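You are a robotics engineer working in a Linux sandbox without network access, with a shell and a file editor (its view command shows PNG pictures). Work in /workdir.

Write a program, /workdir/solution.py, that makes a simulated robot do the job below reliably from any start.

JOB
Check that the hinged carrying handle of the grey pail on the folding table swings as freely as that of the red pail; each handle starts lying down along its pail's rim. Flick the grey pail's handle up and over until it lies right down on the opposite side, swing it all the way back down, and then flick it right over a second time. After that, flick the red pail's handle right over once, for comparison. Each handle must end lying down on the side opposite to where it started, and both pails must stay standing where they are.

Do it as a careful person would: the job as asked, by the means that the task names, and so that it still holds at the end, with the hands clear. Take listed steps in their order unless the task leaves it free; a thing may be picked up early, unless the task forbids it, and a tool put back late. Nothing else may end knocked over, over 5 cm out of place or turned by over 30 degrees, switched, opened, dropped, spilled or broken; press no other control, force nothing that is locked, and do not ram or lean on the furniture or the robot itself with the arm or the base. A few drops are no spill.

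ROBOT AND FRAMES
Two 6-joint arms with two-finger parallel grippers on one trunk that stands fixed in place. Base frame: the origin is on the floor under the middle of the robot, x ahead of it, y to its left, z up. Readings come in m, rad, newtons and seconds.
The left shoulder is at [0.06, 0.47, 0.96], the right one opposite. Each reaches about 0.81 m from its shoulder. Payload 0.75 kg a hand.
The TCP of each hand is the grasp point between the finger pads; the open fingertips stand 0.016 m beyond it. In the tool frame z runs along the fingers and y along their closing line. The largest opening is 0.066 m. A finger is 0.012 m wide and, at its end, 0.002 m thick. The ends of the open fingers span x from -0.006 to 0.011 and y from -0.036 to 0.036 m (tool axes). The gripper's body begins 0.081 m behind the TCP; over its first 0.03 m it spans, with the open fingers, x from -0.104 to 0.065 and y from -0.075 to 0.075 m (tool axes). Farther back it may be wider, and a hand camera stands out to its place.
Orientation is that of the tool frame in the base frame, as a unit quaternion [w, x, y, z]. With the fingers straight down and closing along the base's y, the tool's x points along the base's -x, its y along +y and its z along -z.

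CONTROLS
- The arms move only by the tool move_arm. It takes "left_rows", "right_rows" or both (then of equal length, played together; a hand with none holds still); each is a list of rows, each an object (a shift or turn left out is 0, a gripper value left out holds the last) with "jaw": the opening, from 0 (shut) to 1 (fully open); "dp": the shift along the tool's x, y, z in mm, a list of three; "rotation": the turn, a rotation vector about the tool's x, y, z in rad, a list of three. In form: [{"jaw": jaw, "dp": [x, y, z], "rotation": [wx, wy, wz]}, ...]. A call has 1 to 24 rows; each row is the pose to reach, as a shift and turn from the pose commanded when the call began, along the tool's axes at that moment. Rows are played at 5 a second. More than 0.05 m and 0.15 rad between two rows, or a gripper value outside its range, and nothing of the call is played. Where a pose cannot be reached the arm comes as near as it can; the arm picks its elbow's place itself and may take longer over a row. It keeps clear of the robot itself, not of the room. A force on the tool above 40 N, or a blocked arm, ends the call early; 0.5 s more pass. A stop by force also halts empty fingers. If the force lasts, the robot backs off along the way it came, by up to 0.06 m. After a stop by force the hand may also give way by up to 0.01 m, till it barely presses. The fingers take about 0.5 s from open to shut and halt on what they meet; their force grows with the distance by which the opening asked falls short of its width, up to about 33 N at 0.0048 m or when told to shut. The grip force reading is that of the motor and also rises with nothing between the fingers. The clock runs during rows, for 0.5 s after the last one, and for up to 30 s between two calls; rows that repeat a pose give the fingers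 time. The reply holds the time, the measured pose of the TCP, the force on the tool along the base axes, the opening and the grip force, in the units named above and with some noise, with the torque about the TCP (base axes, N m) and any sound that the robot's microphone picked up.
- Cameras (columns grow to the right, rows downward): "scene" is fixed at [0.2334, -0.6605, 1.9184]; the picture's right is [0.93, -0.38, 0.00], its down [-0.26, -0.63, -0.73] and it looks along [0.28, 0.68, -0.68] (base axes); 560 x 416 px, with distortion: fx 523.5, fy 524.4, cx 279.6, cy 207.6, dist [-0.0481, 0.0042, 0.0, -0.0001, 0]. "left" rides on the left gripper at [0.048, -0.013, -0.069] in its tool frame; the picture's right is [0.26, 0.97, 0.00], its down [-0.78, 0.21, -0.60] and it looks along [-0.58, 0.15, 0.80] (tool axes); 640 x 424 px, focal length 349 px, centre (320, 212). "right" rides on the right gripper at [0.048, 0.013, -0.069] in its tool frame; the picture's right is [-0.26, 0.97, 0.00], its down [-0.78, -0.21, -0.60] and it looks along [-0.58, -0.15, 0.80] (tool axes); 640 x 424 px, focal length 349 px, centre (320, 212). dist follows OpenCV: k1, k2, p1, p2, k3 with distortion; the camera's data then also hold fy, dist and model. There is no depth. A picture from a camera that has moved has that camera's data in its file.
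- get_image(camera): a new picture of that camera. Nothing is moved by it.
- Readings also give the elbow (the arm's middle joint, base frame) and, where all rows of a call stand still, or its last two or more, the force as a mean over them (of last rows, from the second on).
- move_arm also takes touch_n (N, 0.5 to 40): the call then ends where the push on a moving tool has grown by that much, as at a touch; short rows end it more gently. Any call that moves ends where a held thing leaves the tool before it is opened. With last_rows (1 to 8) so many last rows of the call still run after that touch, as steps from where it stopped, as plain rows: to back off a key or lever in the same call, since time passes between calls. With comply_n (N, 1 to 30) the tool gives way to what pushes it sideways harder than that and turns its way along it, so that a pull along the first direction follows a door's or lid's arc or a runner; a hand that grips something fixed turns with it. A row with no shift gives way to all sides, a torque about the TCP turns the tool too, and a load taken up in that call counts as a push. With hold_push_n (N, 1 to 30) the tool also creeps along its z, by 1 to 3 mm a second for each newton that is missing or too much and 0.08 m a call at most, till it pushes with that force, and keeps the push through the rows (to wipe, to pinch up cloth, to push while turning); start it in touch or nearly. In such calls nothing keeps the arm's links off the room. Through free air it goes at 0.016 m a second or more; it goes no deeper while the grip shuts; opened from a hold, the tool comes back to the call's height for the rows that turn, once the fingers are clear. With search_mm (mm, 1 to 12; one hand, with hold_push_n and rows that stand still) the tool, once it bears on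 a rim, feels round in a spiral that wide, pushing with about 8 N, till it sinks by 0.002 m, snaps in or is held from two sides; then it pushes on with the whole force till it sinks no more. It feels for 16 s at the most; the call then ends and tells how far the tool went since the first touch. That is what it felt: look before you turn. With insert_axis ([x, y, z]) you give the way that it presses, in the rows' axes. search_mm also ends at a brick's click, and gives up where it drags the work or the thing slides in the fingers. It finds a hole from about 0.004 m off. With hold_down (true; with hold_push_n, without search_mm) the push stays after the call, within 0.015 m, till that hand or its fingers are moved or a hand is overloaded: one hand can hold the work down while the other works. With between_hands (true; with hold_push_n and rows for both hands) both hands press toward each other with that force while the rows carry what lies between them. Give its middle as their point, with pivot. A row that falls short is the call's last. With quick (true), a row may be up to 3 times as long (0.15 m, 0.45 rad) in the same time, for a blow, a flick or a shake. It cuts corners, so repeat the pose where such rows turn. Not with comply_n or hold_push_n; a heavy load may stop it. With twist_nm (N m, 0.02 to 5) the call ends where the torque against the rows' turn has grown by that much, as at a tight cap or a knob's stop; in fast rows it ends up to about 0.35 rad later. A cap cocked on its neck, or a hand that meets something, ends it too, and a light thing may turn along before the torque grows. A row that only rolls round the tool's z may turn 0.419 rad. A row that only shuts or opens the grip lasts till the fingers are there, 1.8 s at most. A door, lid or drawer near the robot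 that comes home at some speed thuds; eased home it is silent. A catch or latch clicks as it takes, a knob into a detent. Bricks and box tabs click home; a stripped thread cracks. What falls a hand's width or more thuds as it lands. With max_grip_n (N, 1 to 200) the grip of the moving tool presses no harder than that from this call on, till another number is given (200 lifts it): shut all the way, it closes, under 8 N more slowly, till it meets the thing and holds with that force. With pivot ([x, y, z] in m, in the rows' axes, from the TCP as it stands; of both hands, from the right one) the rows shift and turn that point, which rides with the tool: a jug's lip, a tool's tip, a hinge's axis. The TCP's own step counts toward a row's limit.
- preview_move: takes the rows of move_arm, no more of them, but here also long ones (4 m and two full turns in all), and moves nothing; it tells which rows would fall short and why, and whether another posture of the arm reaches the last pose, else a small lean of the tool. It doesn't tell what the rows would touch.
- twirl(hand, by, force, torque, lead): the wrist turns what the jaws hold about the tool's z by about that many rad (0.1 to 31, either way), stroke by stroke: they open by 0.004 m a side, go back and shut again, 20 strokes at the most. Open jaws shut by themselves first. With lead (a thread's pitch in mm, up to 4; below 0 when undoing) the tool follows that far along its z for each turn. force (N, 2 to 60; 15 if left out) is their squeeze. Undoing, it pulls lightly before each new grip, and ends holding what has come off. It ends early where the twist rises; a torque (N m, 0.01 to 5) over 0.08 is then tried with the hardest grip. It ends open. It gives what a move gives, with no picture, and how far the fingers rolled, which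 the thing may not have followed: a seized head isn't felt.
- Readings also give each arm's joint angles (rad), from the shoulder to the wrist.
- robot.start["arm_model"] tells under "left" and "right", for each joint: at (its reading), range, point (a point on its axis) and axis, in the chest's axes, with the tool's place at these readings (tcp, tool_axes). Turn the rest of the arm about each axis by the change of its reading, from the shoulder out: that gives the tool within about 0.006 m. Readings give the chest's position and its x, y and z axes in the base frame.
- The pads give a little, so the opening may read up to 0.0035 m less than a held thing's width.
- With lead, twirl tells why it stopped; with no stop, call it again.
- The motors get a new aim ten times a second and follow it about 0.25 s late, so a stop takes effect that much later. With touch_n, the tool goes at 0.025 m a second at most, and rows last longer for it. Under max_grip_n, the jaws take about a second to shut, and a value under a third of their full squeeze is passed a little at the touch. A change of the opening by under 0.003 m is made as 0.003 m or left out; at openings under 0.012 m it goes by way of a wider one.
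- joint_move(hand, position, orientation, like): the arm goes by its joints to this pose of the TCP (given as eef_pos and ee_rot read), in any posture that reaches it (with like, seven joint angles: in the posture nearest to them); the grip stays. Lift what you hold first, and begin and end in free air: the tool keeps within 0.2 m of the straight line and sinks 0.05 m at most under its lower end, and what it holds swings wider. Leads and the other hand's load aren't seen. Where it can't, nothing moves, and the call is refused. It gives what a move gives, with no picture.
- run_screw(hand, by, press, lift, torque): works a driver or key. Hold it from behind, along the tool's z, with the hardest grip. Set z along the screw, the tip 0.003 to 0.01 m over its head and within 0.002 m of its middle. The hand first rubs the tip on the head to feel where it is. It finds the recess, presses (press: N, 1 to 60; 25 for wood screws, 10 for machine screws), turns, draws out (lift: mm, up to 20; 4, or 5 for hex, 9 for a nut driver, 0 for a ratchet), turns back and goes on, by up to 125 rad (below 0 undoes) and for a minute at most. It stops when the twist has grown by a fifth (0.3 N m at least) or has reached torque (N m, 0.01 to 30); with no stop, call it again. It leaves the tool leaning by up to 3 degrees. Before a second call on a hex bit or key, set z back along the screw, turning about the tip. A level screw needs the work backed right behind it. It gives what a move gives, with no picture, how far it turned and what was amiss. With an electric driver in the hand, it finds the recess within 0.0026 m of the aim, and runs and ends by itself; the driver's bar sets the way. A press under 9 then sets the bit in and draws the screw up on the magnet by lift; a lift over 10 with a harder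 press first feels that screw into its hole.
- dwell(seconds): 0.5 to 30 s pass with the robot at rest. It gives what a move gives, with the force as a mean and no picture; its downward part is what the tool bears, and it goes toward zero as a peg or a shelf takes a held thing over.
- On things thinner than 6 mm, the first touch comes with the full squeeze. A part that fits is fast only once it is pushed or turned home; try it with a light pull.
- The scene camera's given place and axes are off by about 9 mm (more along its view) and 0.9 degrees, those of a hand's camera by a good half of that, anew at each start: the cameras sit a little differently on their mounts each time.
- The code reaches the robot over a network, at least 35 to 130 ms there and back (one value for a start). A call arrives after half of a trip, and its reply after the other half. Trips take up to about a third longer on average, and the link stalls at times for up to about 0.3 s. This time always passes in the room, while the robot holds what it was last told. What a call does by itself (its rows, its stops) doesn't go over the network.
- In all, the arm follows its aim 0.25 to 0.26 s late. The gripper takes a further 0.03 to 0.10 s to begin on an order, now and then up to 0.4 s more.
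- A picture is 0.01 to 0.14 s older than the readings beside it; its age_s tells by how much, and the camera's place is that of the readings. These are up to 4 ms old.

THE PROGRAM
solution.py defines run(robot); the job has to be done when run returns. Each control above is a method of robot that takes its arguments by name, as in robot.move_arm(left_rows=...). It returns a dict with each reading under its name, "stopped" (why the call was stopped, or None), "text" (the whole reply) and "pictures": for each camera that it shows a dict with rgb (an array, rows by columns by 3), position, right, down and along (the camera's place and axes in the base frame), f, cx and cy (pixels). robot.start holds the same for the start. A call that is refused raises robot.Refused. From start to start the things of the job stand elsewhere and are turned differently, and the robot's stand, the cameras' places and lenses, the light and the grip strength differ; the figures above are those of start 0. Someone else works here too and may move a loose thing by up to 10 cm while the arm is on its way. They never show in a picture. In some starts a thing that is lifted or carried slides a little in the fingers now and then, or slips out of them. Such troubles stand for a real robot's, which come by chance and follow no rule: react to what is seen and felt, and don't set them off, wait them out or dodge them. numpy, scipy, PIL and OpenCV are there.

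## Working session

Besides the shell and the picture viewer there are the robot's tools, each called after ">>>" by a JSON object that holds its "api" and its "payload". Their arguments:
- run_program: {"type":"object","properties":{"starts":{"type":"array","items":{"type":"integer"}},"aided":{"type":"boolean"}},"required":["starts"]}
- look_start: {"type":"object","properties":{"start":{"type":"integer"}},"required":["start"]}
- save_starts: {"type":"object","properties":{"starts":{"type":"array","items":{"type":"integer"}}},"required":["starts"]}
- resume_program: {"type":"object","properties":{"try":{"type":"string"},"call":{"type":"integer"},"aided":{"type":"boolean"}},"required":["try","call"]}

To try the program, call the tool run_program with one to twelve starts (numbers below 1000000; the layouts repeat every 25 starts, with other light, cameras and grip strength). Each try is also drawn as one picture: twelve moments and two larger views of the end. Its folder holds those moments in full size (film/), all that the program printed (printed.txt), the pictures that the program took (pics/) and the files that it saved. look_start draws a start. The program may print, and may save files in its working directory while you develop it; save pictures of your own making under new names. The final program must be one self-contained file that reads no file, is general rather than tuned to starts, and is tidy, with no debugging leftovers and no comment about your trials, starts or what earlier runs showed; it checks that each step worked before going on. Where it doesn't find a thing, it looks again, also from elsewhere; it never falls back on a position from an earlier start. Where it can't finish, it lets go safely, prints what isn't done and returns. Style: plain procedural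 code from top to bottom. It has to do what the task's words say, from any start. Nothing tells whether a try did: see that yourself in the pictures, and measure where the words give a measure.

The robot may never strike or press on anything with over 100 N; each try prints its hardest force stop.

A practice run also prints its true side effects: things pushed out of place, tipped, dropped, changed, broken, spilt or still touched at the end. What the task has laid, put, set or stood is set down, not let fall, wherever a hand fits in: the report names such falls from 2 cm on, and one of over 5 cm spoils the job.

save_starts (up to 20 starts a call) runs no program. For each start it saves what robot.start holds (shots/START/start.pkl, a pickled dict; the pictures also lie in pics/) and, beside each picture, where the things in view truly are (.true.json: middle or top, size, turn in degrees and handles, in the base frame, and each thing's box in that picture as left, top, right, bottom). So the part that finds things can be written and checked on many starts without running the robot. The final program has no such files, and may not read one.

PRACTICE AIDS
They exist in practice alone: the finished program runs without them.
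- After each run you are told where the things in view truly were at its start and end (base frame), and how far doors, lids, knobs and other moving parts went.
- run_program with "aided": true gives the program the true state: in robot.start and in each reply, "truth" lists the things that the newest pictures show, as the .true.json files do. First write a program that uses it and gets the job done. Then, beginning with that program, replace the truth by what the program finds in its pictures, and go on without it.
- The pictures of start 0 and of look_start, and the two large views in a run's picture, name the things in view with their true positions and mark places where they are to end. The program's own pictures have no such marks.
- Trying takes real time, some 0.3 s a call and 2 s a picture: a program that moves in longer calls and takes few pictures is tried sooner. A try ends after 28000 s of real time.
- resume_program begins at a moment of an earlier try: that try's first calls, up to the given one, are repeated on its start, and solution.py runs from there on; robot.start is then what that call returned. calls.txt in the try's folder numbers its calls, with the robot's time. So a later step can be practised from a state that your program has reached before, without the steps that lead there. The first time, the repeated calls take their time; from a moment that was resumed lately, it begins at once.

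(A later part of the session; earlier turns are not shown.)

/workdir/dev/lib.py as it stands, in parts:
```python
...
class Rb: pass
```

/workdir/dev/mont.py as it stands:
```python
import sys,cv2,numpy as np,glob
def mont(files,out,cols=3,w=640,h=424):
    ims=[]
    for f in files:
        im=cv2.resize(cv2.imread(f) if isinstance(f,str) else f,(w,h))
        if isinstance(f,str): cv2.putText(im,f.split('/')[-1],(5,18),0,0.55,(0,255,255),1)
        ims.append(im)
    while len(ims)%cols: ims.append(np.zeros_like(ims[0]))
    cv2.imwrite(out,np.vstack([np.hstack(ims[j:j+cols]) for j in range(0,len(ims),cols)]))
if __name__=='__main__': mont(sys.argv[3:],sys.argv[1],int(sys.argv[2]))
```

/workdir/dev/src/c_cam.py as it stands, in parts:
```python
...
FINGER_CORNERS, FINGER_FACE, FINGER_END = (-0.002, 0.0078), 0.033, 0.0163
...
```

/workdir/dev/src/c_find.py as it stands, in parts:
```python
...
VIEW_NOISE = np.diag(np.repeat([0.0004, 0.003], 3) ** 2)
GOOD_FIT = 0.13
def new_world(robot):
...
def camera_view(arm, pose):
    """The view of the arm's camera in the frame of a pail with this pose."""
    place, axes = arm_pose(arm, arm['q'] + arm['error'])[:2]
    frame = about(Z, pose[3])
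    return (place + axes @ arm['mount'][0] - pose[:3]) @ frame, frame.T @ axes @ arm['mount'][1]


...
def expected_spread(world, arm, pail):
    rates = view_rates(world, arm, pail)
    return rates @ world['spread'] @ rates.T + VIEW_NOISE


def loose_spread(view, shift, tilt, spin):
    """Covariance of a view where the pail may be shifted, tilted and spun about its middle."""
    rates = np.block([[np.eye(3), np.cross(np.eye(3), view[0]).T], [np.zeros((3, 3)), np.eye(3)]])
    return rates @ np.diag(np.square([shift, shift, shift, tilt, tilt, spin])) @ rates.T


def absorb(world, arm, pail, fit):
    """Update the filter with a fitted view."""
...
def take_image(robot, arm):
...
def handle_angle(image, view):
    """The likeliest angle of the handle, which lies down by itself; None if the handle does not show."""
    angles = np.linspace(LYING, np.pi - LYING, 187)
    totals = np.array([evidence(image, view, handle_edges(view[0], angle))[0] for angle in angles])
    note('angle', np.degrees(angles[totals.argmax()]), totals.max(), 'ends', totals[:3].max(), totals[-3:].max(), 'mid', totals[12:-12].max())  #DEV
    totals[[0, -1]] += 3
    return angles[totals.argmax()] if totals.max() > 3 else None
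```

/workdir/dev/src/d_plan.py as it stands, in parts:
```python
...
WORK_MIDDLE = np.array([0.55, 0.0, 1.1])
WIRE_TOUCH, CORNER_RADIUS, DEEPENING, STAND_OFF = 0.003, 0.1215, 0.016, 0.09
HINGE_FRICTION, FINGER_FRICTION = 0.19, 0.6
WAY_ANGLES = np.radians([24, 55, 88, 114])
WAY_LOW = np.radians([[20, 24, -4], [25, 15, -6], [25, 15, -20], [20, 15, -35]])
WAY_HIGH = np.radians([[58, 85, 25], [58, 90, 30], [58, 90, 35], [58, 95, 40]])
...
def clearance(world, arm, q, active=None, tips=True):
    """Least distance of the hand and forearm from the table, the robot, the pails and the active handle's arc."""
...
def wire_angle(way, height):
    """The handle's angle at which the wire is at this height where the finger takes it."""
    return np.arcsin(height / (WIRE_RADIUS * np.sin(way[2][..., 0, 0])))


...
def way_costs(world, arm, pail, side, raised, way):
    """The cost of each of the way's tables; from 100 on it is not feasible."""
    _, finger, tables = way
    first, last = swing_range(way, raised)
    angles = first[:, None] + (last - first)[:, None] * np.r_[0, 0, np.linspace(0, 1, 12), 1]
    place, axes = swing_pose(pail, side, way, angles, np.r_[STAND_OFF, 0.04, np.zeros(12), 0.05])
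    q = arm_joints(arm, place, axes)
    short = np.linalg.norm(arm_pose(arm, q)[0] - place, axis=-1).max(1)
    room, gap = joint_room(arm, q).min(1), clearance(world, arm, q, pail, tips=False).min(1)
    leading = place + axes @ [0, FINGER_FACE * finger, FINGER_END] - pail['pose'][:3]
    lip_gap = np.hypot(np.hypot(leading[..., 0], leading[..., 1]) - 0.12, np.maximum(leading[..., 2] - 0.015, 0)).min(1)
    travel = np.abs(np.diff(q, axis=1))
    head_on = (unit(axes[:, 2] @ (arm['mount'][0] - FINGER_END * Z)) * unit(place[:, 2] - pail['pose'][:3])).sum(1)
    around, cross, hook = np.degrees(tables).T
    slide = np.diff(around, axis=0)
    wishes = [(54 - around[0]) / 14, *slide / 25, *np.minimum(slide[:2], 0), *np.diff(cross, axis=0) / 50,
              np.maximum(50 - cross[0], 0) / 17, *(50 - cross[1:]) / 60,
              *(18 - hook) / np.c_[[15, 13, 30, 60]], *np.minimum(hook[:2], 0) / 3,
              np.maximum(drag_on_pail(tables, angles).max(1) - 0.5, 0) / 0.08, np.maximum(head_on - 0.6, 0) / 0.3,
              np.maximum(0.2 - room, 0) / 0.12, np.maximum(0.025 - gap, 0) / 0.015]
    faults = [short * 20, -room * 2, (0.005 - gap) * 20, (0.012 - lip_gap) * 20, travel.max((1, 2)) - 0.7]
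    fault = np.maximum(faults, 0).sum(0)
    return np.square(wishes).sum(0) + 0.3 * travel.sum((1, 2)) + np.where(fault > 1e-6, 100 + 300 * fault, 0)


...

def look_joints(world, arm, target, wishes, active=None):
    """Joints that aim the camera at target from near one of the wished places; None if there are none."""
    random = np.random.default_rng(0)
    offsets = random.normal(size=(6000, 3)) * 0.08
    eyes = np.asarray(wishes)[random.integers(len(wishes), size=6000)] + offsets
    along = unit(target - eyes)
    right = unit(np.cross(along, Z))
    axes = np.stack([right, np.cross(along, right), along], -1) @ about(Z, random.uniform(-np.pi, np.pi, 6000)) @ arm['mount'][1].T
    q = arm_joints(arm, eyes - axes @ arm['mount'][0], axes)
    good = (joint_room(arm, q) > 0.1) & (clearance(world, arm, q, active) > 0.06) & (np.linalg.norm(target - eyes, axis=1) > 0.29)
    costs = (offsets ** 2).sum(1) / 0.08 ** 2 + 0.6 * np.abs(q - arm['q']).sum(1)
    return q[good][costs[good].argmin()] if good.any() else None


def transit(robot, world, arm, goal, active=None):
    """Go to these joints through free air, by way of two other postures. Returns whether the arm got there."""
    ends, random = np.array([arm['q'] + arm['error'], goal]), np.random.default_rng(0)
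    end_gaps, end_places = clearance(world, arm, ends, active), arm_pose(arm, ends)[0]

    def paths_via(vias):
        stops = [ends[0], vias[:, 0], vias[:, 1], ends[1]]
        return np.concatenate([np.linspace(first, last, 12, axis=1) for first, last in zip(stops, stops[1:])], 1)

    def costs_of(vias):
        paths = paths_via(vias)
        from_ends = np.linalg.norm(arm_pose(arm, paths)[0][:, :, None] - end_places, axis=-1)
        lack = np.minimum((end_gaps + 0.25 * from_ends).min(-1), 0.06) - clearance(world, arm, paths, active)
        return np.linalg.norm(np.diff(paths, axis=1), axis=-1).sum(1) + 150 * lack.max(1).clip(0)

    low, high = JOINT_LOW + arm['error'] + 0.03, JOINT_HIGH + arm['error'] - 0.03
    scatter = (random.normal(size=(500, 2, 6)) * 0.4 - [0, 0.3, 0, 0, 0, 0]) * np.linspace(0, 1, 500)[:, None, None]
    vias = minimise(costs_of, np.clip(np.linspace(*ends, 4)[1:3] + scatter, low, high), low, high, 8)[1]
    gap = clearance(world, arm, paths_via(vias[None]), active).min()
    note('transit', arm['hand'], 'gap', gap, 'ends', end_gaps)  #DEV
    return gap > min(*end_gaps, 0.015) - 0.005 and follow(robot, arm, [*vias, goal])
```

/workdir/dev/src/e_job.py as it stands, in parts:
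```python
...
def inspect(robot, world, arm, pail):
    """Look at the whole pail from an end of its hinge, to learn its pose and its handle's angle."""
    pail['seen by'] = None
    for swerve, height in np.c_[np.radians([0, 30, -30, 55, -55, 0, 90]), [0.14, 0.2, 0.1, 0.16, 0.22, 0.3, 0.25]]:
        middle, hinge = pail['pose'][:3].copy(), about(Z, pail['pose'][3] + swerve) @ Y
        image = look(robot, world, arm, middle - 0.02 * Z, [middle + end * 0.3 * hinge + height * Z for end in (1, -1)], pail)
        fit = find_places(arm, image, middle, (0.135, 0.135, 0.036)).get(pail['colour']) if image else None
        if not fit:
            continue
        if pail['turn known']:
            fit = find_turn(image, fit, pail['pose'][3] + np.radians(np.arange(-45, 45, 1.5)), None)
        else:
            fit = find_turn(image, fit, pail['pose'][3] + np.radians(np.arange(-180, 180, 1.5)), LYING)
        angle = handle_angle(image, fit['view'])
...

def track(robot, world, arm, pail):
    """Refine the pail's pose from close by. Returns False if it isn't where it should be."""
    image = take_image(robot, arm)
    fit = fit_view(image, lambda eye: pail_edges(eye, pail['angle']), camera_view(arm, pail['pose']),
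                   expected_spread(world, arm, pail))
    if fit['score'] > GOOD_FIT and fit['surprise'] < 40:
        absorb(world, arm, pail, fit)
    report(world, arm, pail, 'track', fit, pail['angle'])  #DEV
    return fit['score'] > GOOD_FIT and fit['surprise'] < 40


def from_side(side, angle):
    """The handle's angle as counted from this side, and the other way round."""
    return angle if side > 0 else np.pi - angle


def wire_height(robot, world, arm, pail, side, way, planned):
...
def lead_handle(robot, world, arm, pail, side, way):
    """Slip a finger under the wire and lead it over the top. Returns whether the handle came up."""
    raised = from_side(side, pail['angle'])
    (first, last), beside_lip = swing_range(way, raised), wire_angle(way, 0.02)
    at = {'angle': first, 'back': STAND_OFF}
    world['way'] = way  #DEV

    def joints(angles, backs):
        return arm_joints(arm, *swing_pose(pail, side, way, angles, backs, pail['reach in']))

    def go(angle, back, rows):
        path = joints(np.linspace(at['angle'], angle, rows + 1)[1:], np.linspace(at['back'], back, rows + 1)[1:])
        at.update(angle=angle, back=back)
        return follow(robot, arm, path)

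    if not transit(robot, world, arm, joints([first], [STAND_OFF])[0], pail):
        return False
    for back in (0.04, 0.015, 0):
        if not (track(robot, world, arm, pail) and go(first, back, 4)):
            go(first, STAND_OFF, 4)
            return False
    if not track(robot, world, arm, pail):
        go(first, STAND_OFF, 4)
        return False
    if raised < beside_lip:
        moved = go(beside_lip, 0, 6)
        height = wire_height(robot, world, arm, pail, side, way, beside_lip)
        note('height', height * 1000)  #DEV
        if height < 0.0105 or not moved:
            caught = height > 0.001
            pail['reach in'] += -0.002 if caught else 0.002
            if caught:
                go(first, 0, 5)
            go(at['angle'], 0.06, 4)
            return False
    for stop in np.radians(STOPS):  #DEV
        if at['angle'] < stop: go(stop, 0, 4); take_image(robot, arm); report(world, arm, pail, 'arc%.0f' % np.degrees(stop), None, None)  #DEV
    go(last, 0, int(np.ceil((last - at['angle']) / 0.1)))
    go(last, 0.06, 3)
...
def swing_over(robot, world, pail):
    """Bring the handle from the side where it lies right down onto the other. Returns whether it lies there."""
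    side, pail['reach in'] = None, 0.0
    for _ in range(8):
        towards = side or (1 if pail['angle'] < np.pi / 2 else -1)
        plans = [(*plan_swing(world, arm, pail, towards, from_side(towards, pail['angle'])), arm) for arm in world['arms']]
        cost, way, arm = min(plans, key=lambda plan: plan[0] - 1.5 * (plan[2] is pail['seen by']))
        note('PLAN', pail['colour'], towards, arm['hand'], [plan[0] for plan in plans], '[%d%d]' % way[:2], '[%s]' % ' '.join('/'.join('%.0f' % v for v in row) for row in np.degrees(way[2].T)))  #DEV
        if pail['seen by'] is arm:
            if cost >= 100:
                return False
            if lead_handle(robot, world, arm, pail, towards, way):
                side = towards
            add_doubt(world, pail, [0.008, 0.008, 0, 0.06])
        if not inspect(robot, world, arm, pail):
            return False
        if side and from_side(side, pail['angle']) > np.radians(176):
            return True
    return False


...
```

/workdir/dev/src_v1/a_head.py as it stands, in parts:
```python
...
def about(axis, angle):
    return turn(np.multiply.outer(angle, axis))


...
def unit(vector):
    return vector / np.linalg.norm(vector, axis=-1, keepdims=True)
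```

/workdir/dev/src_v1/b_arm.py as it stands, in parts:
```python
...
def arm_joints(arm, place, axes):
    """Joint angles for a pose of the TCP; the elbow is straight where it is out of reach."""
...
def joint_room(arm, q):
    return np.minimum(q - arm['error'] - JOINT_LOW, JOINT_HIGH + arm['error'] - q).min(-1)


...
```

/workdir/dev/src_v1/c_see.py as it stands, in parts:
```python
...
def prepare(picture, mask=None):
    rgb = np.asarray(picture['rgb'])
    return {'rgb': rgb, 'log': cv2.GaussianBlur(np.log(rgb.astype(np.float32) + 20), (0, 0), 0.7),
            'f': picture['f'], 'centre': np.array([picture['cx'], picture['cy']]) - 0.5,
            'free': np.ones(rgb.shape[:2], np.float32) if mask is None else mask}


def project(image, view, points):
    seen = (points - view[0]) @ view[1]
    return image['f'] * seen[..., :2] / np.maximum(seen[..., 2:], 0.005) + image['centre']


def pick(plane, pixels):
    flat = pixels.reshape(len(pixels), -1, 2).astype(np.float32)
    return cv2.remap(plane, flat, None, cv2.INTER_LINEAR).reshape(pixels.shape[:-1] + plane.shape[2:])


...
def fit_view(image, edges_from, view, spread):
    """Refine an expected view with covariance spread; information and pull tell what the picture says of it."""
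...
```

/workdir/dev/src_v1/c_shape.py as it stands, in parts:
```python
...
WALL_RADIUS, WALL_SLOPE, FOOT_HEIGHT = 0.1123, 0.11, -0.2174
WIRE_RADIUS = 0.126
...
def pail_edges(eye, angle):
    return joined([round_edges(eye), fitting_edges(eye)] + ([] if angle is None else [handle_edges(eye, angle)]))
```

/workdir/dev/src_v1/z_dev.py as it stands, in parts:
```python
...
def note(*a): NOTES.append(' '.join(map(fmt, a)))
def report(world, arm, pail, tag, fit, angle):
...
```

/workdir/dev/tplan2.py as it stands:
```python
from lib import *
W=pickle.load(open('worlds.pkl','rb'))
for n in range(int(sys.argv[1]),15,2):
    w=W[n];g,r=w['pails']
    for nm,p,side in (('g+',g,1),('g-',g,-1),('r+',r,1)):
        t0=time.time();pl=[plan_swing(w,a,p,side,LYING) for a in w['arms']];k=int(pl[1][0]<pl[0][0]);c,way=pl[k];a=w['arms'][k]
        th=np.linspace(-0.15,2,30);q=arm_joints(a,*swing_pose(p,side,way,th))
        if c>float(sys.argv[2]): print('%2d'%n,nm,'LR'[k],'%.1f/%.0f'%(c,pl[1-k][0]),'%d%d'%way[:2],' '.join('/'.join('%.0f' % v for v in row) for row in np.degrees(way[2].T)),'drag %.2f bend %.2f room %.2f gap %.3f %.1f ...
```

```bash
cd /workdir/dev; cat > t10.py <<'E'
from lib import *
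rnd=np.random.default_rng(1);R=[]
for run in sys.argv[2:]:
    L=pickle.load(open('/workdir/runs/%s/log.pkl'%run,'rb'))
    P=[l for l in L if l['kind']=='pic']
    rb=Rb(); rb.start=L[0]['start']; world=new_world(rb);prev=None
    for i,l in enumerate(P):
        arm=world['arms'][l['hand']=='right']
        for f in l.get('fits',[]):
            if f['tag']=='track':
                im=prepare(l['P'],arm['free']);v=f['view'];a=f['angle'];row=[]
                sp=lambda v:loose_spread(v,0.002,0.006,0.015)+VIEW_NOISE
                for d in(0,0.02,0.04,0.08):
                    t=rnd.uniform(0,6.28);w=(v[0]+d*np.array([np.cos(t),np.sin(t),0]),v[1])
                    g=fit_view(im,lambda e:pail_edges(e,a),w,sp(w))
                    h=fit_view(im,lambda e:pail_edges(e,a),w,sp(w)+loose_spread(w,np.array(0.015),0,0.05))
                    row+=[[prev!='track',g['score'],g['total'],g['surprise'],h['total']-g['total'],np.linalg.norm(g['view'][0]-v[0])]]
                R.append(row)
            prev=f['tag']
np.save(sys.argv[1],np.array(R,float))
E
export OMP_NUM_THREADS=1; (python t10.py /tmp/r1.npy 020_start6 020_start11 020_start3 & python t10.py /tmp/r2.npy 020_start12 019_start13; wait); python - <<'E'
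import numpy as np
np.set_printoptions(precision=2,suppress=True,linewidth=150)
R=np.concatenate([np.load('/tmp/r1.npy'),np.load('/tmp/r2.npy')])
print(np.percentile(R[:,0,3:5],[50,90,100],axis=0))
for s,u,m in((0.13,40,99),(0.1,40,99),(0.1,25,99),(0.1,40,8),(0.1,25,6),(0.1,25,4)):
    ok=(R[...,1]>s)&(R[...,3]<u)&(R[...,4]<m)
    print(s,u,m,ok[R[:,0,0]==1].mean(0),ok[R[:,0,0]==0].mean(0))
E
```

```text
[[0.18 0.16]
 [0.94 1.61]
 [3.96 6.54]]
0.13 40 99 [0.89 0.21 0.11 0.  ] [1.   0.23 0.11 0.03]
0.1 40 99 [1.   0.36 0.25 0.11] [1.   0.47 0.19 0.09]
0.1 25 99 [1.   0.36 0.25 0.11] [1.   0.44 0.19 0.09]
0.1 40 8 [1.   0.04 0.18 0.07] [1.   0.03 0.09 0.09]
0.1 25 6 [1.   0.04 0.18 0.07] [0.99 0.01 0.09 0.09]
0.1 25 4 [1.   0.   0.14 0.07] [0.96 0.01 0.09 0.08]
```

```bash
cd /workdir/dev; python - <<'E'
def rep(a,b):
    global s
    assert s.count(a)==1,(a,s.count(a))
    s=s.replace(a,b)
s=open('src/d_plan.py').read()
rep("0.003, 0.1215, 0.016, 0.09","0.003, 0.1228, 0.018, 0.09")
rep("[25, 15, -20], [20, 15, -35]])","[25, 15, -20], [20, 15, -5]])")
rep("""    lip_gap = np.hypot(np.hypot(leading[..., 0], leading[..., 1]) - 0.12, np.maximum(leading[..., 2] - 0.015, 0)).min(1)
""","""    lip_gap = np.hypot(np.hypot(leading[..., 0], leading[..., 1]) - 0.12, np.maximum(leading[..., 2] - 0.015, 0)).min(1)
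    fall_gap = np.linalg.norm(leading[:, -3:], axis=-1).min(1) - WIRE_RADIUS
""")
rep("leading = place + axes @ [0, FINGER_FACE * finger, FINGER_END] - pail['pose'][:3]","leading = place + axes @ [FINGER_CORNERS[int(side * end * finger < 0)], FINGER_FACE * finger, FINGER_END] - pail['pose'][:3]")
rep("_, finger, tables = way","end, finger, tables = way")
rep("(0.012 - lip_gap) * 20, ","(0.012 - lip_gap) * 20, (0.005 - fall_gap) * 20,\n              ")
i=s.index('def look_joints');j=s.index('def transit')
s=s[:i]+'''def look_joints(world, arm, target, wishes, active=None):
    """Joints that show a pail at target past the fingers, from near one of the wished places; None if there are none."""
    random = np.random.default_rng(0)
    offsets = random.normal(size=(8000, 3)) * 0.08
    eyes = np.asarray(wishes)[random.integers(len(wishes), size=8000)] + offsets
    along = unit(target - eyes)
    right = unit(np.cross(along, Z))
    cameras = (np.stack([right, np.cross(along, right), along], -1) @ about(Z, random.uniform(-np.pi, np.pi, 8000))
               @ about(X, random.uniform(-0.3, 0, 8000)))
    axes = cameras @ arm['mount'][1].T
    q = arm_joints(arm, eyes - axes @ arm['mount'][0], axes)
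    good = (joint_room(arm, q) > 0.1) & (clearance(world, arm, q, active) > 0.06) & (np.linalg.norm(target - eyes, axis=1) > 0.29)
    if not good.any():
        return None
    ring = about(Z, np.arange(16) * np.pi / 8) @ X
    points = target + np.r_[0.13 * ring, 0.09 * ring[::4] + FOOT_HEIGHT * Z]
    image = prepare(arm['pictures'][0], arm['free'])
    shown = pick(image['free'], project(image, (eyes[good, None], cameras[good]), points)).mean(1)
    costs = (offsets[good] ** 2).sum(1) / 0.08 ** 2 + 0.6 * np.abs(q[good] - arm['q']).sum(1) - 10 * shown
    return q[good][costs.argmin()]


'''+s[j:]
open('src/d_plan.py','w').write(s)

s=open('src/c_find.py').read()
rep("    totals[[0, -1]] += 3\n    return angles[totals.argmax()] if totals.max() > 3 else None",
"    totals[1:-1] -= 3\n    return angles[totals.argmax()] if totals.max() > 1.5 else None")
open('src/c_find.py','w').write(s)

s=open('src/e_job.py').read()
rep("middle - 0.02 * Z, [middle","middle, [middle")
i=s.index('def track');j=s.index('def from_side')
s=s[:i]+'''def track(robot, world, arm, pail):
    """Refine the pail's pose from close by. Returns False if it isn't where it should be."""
    image, view, spread = take_image(robot, arm), camera_view(arm, pail['pose']), expected_spread(world, arm, pail)
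    fit, elsewhere = (fit_view(image, lambda eye: pail_edges(eye, pail['angle']), view, spread + doubt)
                      for doubt in (0, loose_spread(view, 0.015, 0, 0.05)))
    there = fit['score'] > pail['least score'] and fit['surprise'] < 40 and elsewhere['total'] < fit['total'] + 8
    if there:
        absorb(world, arm, pail, fit)
    else:
        pail['least score'] = max(0.8 * pail['least score'], 0.07)
    report(world, arm, pail, 'track', fit, pail['angle'])  #DEV
    if not there: note('! track', fit['score'], fit['surprise'], elsewhere['total'] - fit['total'])  #DEV
    return there


'''+s[j:]
rep("wire_angle(way, 0.02)","wire_angle(way, 0.024)")
rep("""    for back in (0.04, 0.015, 0):
        if not (track(robot, world, arm, pail) and go(first, back, 4)):
            go(first, STAND_OFF, 4)
            return False
    if not track(robot, world, arm, pail):
        go(first, STAND_OFF, 4)
        return False
""","""    if not (all(track(robot, world, arm, pail) and go(first, back, 4) for back in (0.04, 0.012, 0))
            and go(raised - wire_angle(way, 0.002), 0, 2) and track(robot, world, arm, pail)):
        go(first, STAND_OFF, 4)
        return False
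""")
rep("height < 0.0105","height < 0.0145")
rep("-0.002 if caught else 0.002","-0.0015 if caught else 0.0015")
rep("side, pail['reach in'] = None, 0.0","side, pail['reach in'], pail['least score'] = None, 0.0, GOOD_FIT")
open('src/e_job.py','w').write(s)
E
export OMP_NUM_THREADS=1; (python tplan2.py 0 10 > /tmp/a.txt & python tplan2.py 1 10 > /tmp/b.txt; wait); sort -n /tmp/a.txt /tmp/b.txt; python build.py "[45,70,95]"
```

```text
 3 r+ R 35.4/653 -11 30/40/43/34 27/23/19/70 17/-0/-4/-5 drag 0.88 bend 0.29 room 0.04 gap 0.005 0.9s
 6 g+ L 27.1/589 1-1 31/41/50/21 25/21/22/70 11/2/-7/-5 drag 0.81 bend 0.35 room 0.10 gap 0.006 1.0s
11 g+ L 10.6/13 -11 33/55/58/58 24/40/43/57 1/16/24/32 drag 0.53 bend 0.74 room 0.43 gap 0.009 1.5s
12 r+ R 12.6/741 -11 41/49/57/53 28/27/33/70 14/13/-4/-1 drag 0.62 bend 0.28 room 0.02 gap 0.006 1.3s
13 r+ L 381.1/591 11 20/52/57/52 59/24/15/34 4/17/26/25 drag 0.55 bend 0.82 room 0.01 gap -0.036 0.9s
```

>>> {"api": "run_program", "payload": {"starts": [6,11,1,2,4,5], "aided": true}}

```text
start 6: the program ran to its end; ended at 300 s after 127 calls; force stops 0; side effects: none; picture: runs/021_start6/film.png
truly, at the start (base frame, m): well pail handle middle [0.686, 0.119, 1.094], turned to 93.0 degrees (shut 93.0, open -93.0); flush pail handle middle [0.647, -0.198, 1.094], turned to 93.0 degrees (shut 93.0, open -93.0); flush pail middle [0.532, -0.187, 1.0], turned 85.0 degrees
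truly, at the end (base frame, m): well pail handle middle [0.454, 0.184, 1.094], turned to -93.0 degrees (shut 93.0, open -93.0); flush pail handle middle [0.418, -0.179, 1.094], turned to -93.0 degrees (shut 93.0, open -93.0); flush pail middle [0.533, -0.188, 1.0], turned 86.0 degrees; well pail middle [0.567, 0.163, 1.0], turned 79.0 degrees
truly, parts that move: well pail handle turns from 93 (shut) to -93 (open) degrees: 93 at the start, -93 to 93 on the way, -93 at the end; flush pail handle turns from 93 (shut) to -93 (open) degrees: 93 at the start, -93 to 93 on the way, -93 at the end; soap bar drawer slides from 0 (shut) to 270 (open) mm: 0 at the start, 0 to 0 on the way, 0 at the end
Done: flick the grey pail's handle over
Done: swing the grey pail's handle back
Done: flick the grey pail's handle over a second time
Done: flick the red pail's handle over

start 11: the program ran to its end; ended at 279 s after 110 calls; force stops 0; side effects: none; picture: runs/021_start11/film.png
truly, at the start (base frame, m): well pail handle middle [0.518, -0.002, 1.094], turned to 93.0 degrees (shut 93.0, open -93.0); flush pail handle middle [0.57, -0.224, 1.094], turned to 93.0 degrees (shut 93.0, open -93.0); flush pail middle [0.458, -0.196, 1.0], turned 76.0 degrees; well pail middle [0.5, 0.112, 1.0], turned 9.0 degrees
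truly, at the end (base frame, m): well pail handle middle [0.472, 0.218, 1.094], turned to -93.0 degrees (shut 93.0, open -93.0); flush pail handle middle [0.346, -0.169, 1.094], turned to -93.0 degrees (shut 93.0, open -93.0); flush pail middle [0.459, -0.196, 1.0], turned 77.0 degrees; well pail middle [0.5, 0.106, 1.0], turned 14.0 degrees
truly, parts that move: well pail handle turns from 93 (shut) to -93 (open) degrees: 93 at the start, -93 to 93 on the way, -93 at the end; flush pail handle turns from 93 (shut) to -93 (open) degrees: 93 at the start, -93 to 93 on the way, -93 at the end; soap bar drawer slides from 0 (shut) to 270 (open) mm: 0 at the start, 0 to 0 on the way, 0 at the end
Done: flick the grey pail's handle over
Done: swing the grey pail's handle back
Done: flick the grey pail's handle over a second time
Done: flick the red pail's handle over

start 1: the program ran to its end; ended at 220 s after 101 calls; force stops 1, the hardest at 40 N; side effects: none; picture: runs/021_start1/film.png
truly, at the start (base frame, m): well pail handle middle [0.626, 0.164, 1.094], turned to 93.0 degrees (shut 93.0, open -93.0); flush pail handle middle [0.664, -0.125, 1.094], turned to 93.0 degrees (shut 93.0, open -93.0); well pail middle [0.512, 0.146, 1.0], turned 99.0 degrees; flush pail middle [0.55, -0.143, 1.0], turned 99.0 degrees
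truly, at the end (base frame, m): well pail handle middle [0.398, 0.133, 1.094], turned to -93.0 degrees (shut 93.0, open -93.0); flush pail handle middle [0.437, -0.163, 1.094], turned to -93.0 degrees (shut 93.0, open -93.0); well pail middle [0.512, 0.149, 1.0], turned 98.0 degrees; flush pail middle [0.551, -0.143, 1.0], turned 100.0 degrees
truly, parts that move: well pail handle turns from 93 (shut) to -93 (open) degrees: 93 at the start, -93 to 93 on the way, -93 at the end; flush pail handle turns from 93 (shut) to -93 (open) degrees: 93 at the start, -93 to 93 on the way, -93 at the end; moth block drawer slides from 0 (shut) to 270 (open) mm: 0 at the start, 0 to 0 on the way, 0 at the end; soap bar drawer slides from 0 (shut) to 270 (open) mm: 0 at the start, 0 to 0 on the way, 0 at the end
Done: flick the grey pail's handle over
Done: swing the grey pail's handle back
Done: flick the grey pail's handle over a second time
Done: flick the red pail's handle over

start 2: the program ran to its end; ended at 346 s after 125 calls; force stops 0; side effects: none; picture: runs/021_start2/film.png
truly, at the start (base frame, m): well pail handle middle [0.572, 0.023, 1.094], turned to 93.0 degrees (shut 93.0, open -93.0); flush pail handle middle [0.592, -0.129, 1.094], turned to 93.0 degrees (shut 93.0, open -93.0); flush pail middle [0.541, -0.233, 1.0], turned 154.0 degrees; well pail middle [0.515, 0.123, 1.0], turned 30.0 degrees
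truly, at the end (base frame, m): well pail handle middle [0.456, 0.223, 1.094], turned to -93.0 degrees (shut 93.0, open -93.0); flush pail handle middle [0.487, -0.331, 1.094], turned to -93.0 degrees (shut 93.0, open -93.0); flush pail middle [0.542, -0.229, 1.0], turned 152.0 degrees; well pail middle [0.512, 0.122, 1.0], turned 29.0 degrees
truly, parts that move: well pail handle turns from 93 (shut) to -93 (open) degrees: 93 at the start, -93 to 93 on the way, -93 at the end; flush pail handle turns from 93 (shut) to -93 (open) degrees: 93 at the start, -93 to 93 on the way, -93 at the end
Done: flick the grey pail's handle over
Done: swing the grey pail's handle back
Done: flick the grey pail's handle over a second time
Done: flick the red pail's handle over

start 4: the program ran to its end; ended at 262 s after 118 calls; force stops 0; side effects: none; picture: runs/021_start4/film.png
truly, at the start (base frame, m): well pail handle middle [0.577, 0.321, 1.094], turned to 93.0 degrees (shut 93.0, open -93.0); flush pail handle middle [0.605, -0.206, 1.094], turned to 93.0 degrees (shut 93.0, open -93.0); well pail middle [0.562, 0.206, 1.0], turned 172.0 degrees
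truly, at the end (base frame, m): well pail handle middle [0.547, 0.09, 1.094], turned to -93.0 degrees (shut 93.0, open -93.0); flush pail handle middle [0.459, -0.026, 1.094], turned to -93.0 degrees (shut 93.0, open -93.0); well pail middle [0.559, 0.205, 1.0], turned 174.0 degrees
truly, parts that move: well pail handle turns from 93 (shut) to -93 (open) degrees: 93 at the start, -93 to 93 on the way, -93 at the end; flush pail handle turns from 93 (shut) to -93 (open) degrees: 93 at the start, -93 to 93 on the way, -93 at the end
Done: flick the grey pail's handle over
Done: swing the grey pail's handle back
Done: flick the grey pail's handle over a second time
Done: flick the red pail's handle over

start 5: the program ran to its end; ended at 275 s after 112 calls; force stops 0; side effects: none; picture: runs/021_start5/film.png
truly, at the start (base frame, m): well pail handle middle [0.629, 0.154, 1.094], turned to 93.0 degrees (shut 93.0, open -93.0); flush pail handle middle [0.665, -0.209, 1.094], turned to 93.0 degrees (shut 93.0, open -93.0); well pail middle [0.518, 0.188, 1.0], turned 73.0 degrees; flush pail middle [0.552, -0.184, 1.0], turned 78.0 degrees
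truly, at the end (base frame, m): well pail handle middle [0.407, 0.225, 1.094], turned to -93.0 degrees (shut 93.0, open -93.0); flush pail handle middle [0.439, -0.16, 1.094], turned to -93.0 degrees (shut 93.0, open -93.0); well pail middle [0.518, 0.194, 1.0], turned 75.0 degrees; flush pail middle [0.552, -0.185, 1.0], turned 78.0 degrees
truly, parts that move: well pail handle turns from 93 (shut) to -93 (open) degrees: 93 at the start, -93 to 93 on the way, -93 at the end; flush pail handle turns from 93 (shut) to -93 (open) degrees: 93 at the start, -93 to 93 on the way, -93 at the end
Done: flick the grey pail's handle over
Done: swing the grey pail's handle back
Done: flick the grey pail's handle over a second time
Done: flick the red pail's handle over
```

```bash
cd /workdir/dev; python sm.py 021
```

```text
== 021_start1 4 done
  #2 grey 1 l 1-1 53/58/58/56 51/45/46/52 14/20/17/27 | s0.26 r122.2 s0.27/r121.4 h23.4 [45:45 1mm +0] [70:70 1mm +0] [95:96 1mm +0] ->a183 true 183 d1mm +0
  #11 grey -1 l 1-1 51/55/58/51 50/47/48/46 15/19/20/23 | s0.22 r123.1 s0.25/r119.9 h21.2 [45:44 3mm +0] [70:70 3mm +0] [95:95 3mm +0] ->a-3 true -3 d2mm +0
  #20 grey 1 l 1-1 54/57/58/56 49/44/46/56 14/19/22/31 | s0.23 r124.1 s0.27/r120.7 h17.7 [45:45 1mm -1] [70:71 1mm -1] [95:96 1mm -1] ->a183 true 183 d0mm -1
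    STOP stopped in row 9 (right hand): the force on the tool passed its limit at 40 N (the readings are from after the stop); the commanded pose is now the measured one [-0.002  0.06  -0.028 -0.013 -0.009  0.015] 066
  #31 red 1 r -11 39/52/58/54 37/24/27/34 13/11/13/20 | s0.30 r121.9 s0.24/r121.5 h20.3 [45:44 1mm +1] [70:68 1mm +1] [95:96 1mm +1] ->a183 true 183 d1mm +1
  total {'grey': '3mm -1', 'red': '1mm +1'} pics 39
== 021_start11 4 done
  #3 grey 1 l -11 33/54/58/55 24/34/37/45 5/18/14/21 | s0.19 r122.2 s0.20/r120.5 h21.5 [45:44 6mm +3] [70:73 3mm +3] [95:98 3mm +3] ->a183 true 183 d3mm +3
  #12 grey -1 l -11 54/58/58/54 52/46/49/53 19/18/20/34 | s0.15 r122.1 s0.19/r122.2 h20.0 [45:46 4mm -1] [70:71 4mm -1] [95:97 4mm -1] ->a-3 true -3 d4mm -1
  #22 grey 1 r -1-1 37/54/55/33 72/52/53/69 5/29/35/40 | s0.14 r122.6 s0.22/r120.1 h21.4 [45:49 4mm +2] [70:75 6mm +3] [95:124 6mm +3] ->a183 true 183 d6mm +3
  #32 red 1 r -11 54/58/58/55 53/49/55/55 16/18/20/32 | s0.25 r122.9 s0.21/r121.2 h20.0 [45:45 1mm +1] [70:71 1mm +1] [95:96 1mm +1] ->a183 true 183 d1mm +1
  total {'grey': '6mm +5', 'red': '1mm +1'} pics 40
== 021_start2 4 done
  #3 grey 1 r -1-1 49/56/58/54 42/33/33/36 20/16/11/17 | s0.17 r123.4 s0.21/r124.5 h17.8 [45:45 1mm -1] [70:71 1mm -1] [95:96 1mm -1] ->a183 true 183 d1mm -1
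  #13 grey -1 l -11 54/56/58/45 67/60/59/54 17/21/28/32 | s0.14 r123.1 s0.19/r122.6 h21.1 [45:44 1mm +0] [70:71 1mm +0] [95:95 1mm +0] ->a-3 true -3 d1mm +0
  #23 grey 1 r -1-1 51/54/58/52 43/33/32/32 20/21/14/18 | s0.15 r122.5 s0.19/r122.3 h21.2 [45:45 1mm +0] [70:72 1mm +0] [95:96 1mm +0] ->a183 true 183 d1mm +0
  #36 red 1 r 1-1 38/56/58/56 37/41/48/50 16/14/17/28 | s0.20 r122.8 s0.22/r122.4 h18.2 [45:47 3mm -2] [70:72 4mm -2] [95:98 4mm -2] ->a183 true 183 d4mm -2
  total {'grey': '3mm -1', 'red': '4mm -2'} pics 44
== 021_start4 4 done
  #2 grey 1 l 1-1 56/58/58/56 70/72/68/63 15/18/22/33 | s0.22 r122.5 s0.26/r120.2 h21.1 [45:44 1mm +0] [70:70 1mm +0] [95:95 1mm +0] ->a183 true 183 d1mm +0
    ! track 0.216 1.632 9.2
  #11 grey -1 l 11 54/57/58/58 55/49/56/62 13/18/19/30 | s0.20 r152.6 ->a183 true 183 d0mm +0
  #14 grey -1 l 11 54/58/58/58 56/53/56/61 14/18/19/28 | s0.21 r123.3 s0.26/r121.5 h20.0 [45:44 1mm +1] [70:71 1mm +1] [95:95 1mm +1] ->a-3 true -3 d1mm +1
  #23 grey 1 l 1-1 56/58/58/58 69/68/66/65 16/20/20/33 | s0.22 r121.9 s0.25/r121.2 h21.1 [45:44 1mm +0] [70:69 1mm +0] [95:94 1mm +0] ->a183 true 183 d1mm +0
    ! track 0.223 0.419 9.0
  #34 red 1 r -11 56/57/58/56 65/61/57/58 15/17/22/33 | s0.22 r122.1 ->a-3 true -3 d0mm +0
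  #39 red 1 r -11 55/57/58/55 68/60/58/61 17/17/23/34 | s0.25 r122.8 s0.22/r122.6 h22.3 [45:44 0mm +0] [70:70 0mm +0] [95:96 1mm +0] ->a183 true 183 d0mm +0
  total {'grey': '3mm +1', 'red': '0mm +0'} pics 47
== 021_start5 4 done
  #2 grey 1 l 1-1 41/49/57/58 33/24/30/43 14/14/8/2 | s0.16 r123.6 s0.17/r121.1 h22.4 [45:44 1mm +0] [70:71 1mm +0] [95:97 1mm +0] ->a183 true 183 d1mm +0
    ! track 0.112 0.941 -5.5
  #11 grey -1 l 1-1 54/57/58/40 59/55/55/60 16/18/27/36 | s0.11 r199.4 ->a183 true 183 d0mm +0
  #13 grey -1 l 1-1 56/58/58/44 58/59/56/59 18/17/26/37 | s0.12 r123.0 s0.18/r120.9 h21.1 [45:44 1mm -1] [70:70 1mm -1] [95:96 1mm -1] ->a-3 true -3 d1mm -1
  #22 grey 1 l 1-1 42/48/58/57 30/24/34/47 15/10/-2/-1 | s0.16 r121.7 s0.16/r120.7 h21.3 [45:40 4mm +3] [70:67 4mm +3] [95:92 4mm +3] ->a183 true 183 d4mm +3
  #35 red 1 r -11 52/56/58/58 45/42/49/54 15/18/21/27 | s0.24 r122.1 s0.26/r120.4 h22.3 [45:45 1mm -1] [70:70 1mm -1] [95:95 1mm -1] ->a183 true 183 d1mm -1
  total {'grey': '6mm +2', 'red': '1mm -1'} pics 43
== 021_start6 4 done
  #2 grey 1 l 1-1 31/41/50/20 27/20/24/88 15/1/-9/-5 | s0.29 r121.9 s0.26/r120.8 h18.4 [45:44 2mm +2] [70:61 7mm +5] [95:86 7mm +6] ->a98 true 98 d7mm +6
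  #12 grey 1 l 1-1 50/52/54/53 49/47/42/38 19/17/-12/-5 | s0.22 r72.3 ->a183 true 183 d0mm +0
  #17 grey -1 l 1-1 54/55/55/36 49/53/49/56 19/16/33/40 | s0.18 r122.2 s0.21/r122.3 h23.4 [45:44 2mm -1] [70:69 2mm -1] [95:93 3mm -1] ->a-3 true -3 d3mm -1
  #26 grey 1 l 1-1 32/44/51/41 32/23/26/47 8/5/-2/-4 | s0.26 r122.0 s0.24/r120.9 h18.4 [45:43 1mm +1] [70:66 4mm +2] [95:91 4mm +2] ->a183 true 183 d4mm +2
    angle off #38 red 10.0 -3.0
  #41 red 1 r -11 50/56/58/53 45/40/48/52 15/17/21/27 | s0.27 r121.8 s0.27/r119.4 h23.4 [45:44 1mm +0] [70:71 2mm +1] [95:96 2mm +1] ->a183 true 183 d1mm +1
  total {'grey': '13mm +7', 'red': '1mm +1'} pics 49
```

```bash
cd /workdir; ls; ls dev dev/src; wc -l dev/src/*; ls runs | tail -20
```

```text
dev
pics
runs
shots
solution.py
start0
tool_list.py
dev:
ba.py
ba2.py
ba3.py
ba4.py
base.py
build.py
chk.py
e1.py
e2.py
e2b.py
e3.py
e4.py
fdrive.py
fing.py
fkin.py
kin2.py
lib.py
mkexp.py
mkviews.py
mock.py
mont.py
old_d_plan.py
rf.py
rn.sh
show.py
sm.py
src
src_v1
t0.py
t1.py
t10.py
t14.py
t2.py
t3.py
t4.py
t5.py
t6.py
t7.py
t8.py
t9.py
tc2.py
tc3.py
tcal.py
tdrive.py
tloc.py
tloc2.py
tplan.py
tplan2.py
trk.py
tscore.py
v1.py
v2.py
views.pkl
views2.pkl
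w1.py
worlds.pkl

dev/src:
a_head.py
b_arm.py
c_cam.py
c_find.py
c_see.py
c_shape.py
d_plan.py
e_job.py
x_drive.py
x_exp.py
x_exp2.py
x_views.py
z_dev.py
   32 dev/src/a_head.py
  106 dev/src/b_arm.py
   42 dev/src/c_cam.py
  187 dev/src/c_find.py
  138 dev/src/c_see.py
   97 dev/src/c_shape.py
  180 dev/src/d_plan.py
  182 dev/src/e_job.py
   17 dev/src/x_drive.py
   76 dev/src/x_exp.py
   35 dev/src/x_exp2.py
   68 dev/src/x_views.py
   36 dev/src/z_dev.py
 1196 total
016_start0
016_start1
016_start29
016_start34
016_start7
017_start0
018_start0
019_start13
019_start3
019_start6
020_start11
020_start12
020_start3
020_start6
021_start1
021_start11
021_start2
021_start4
021_start5
021_start6
```

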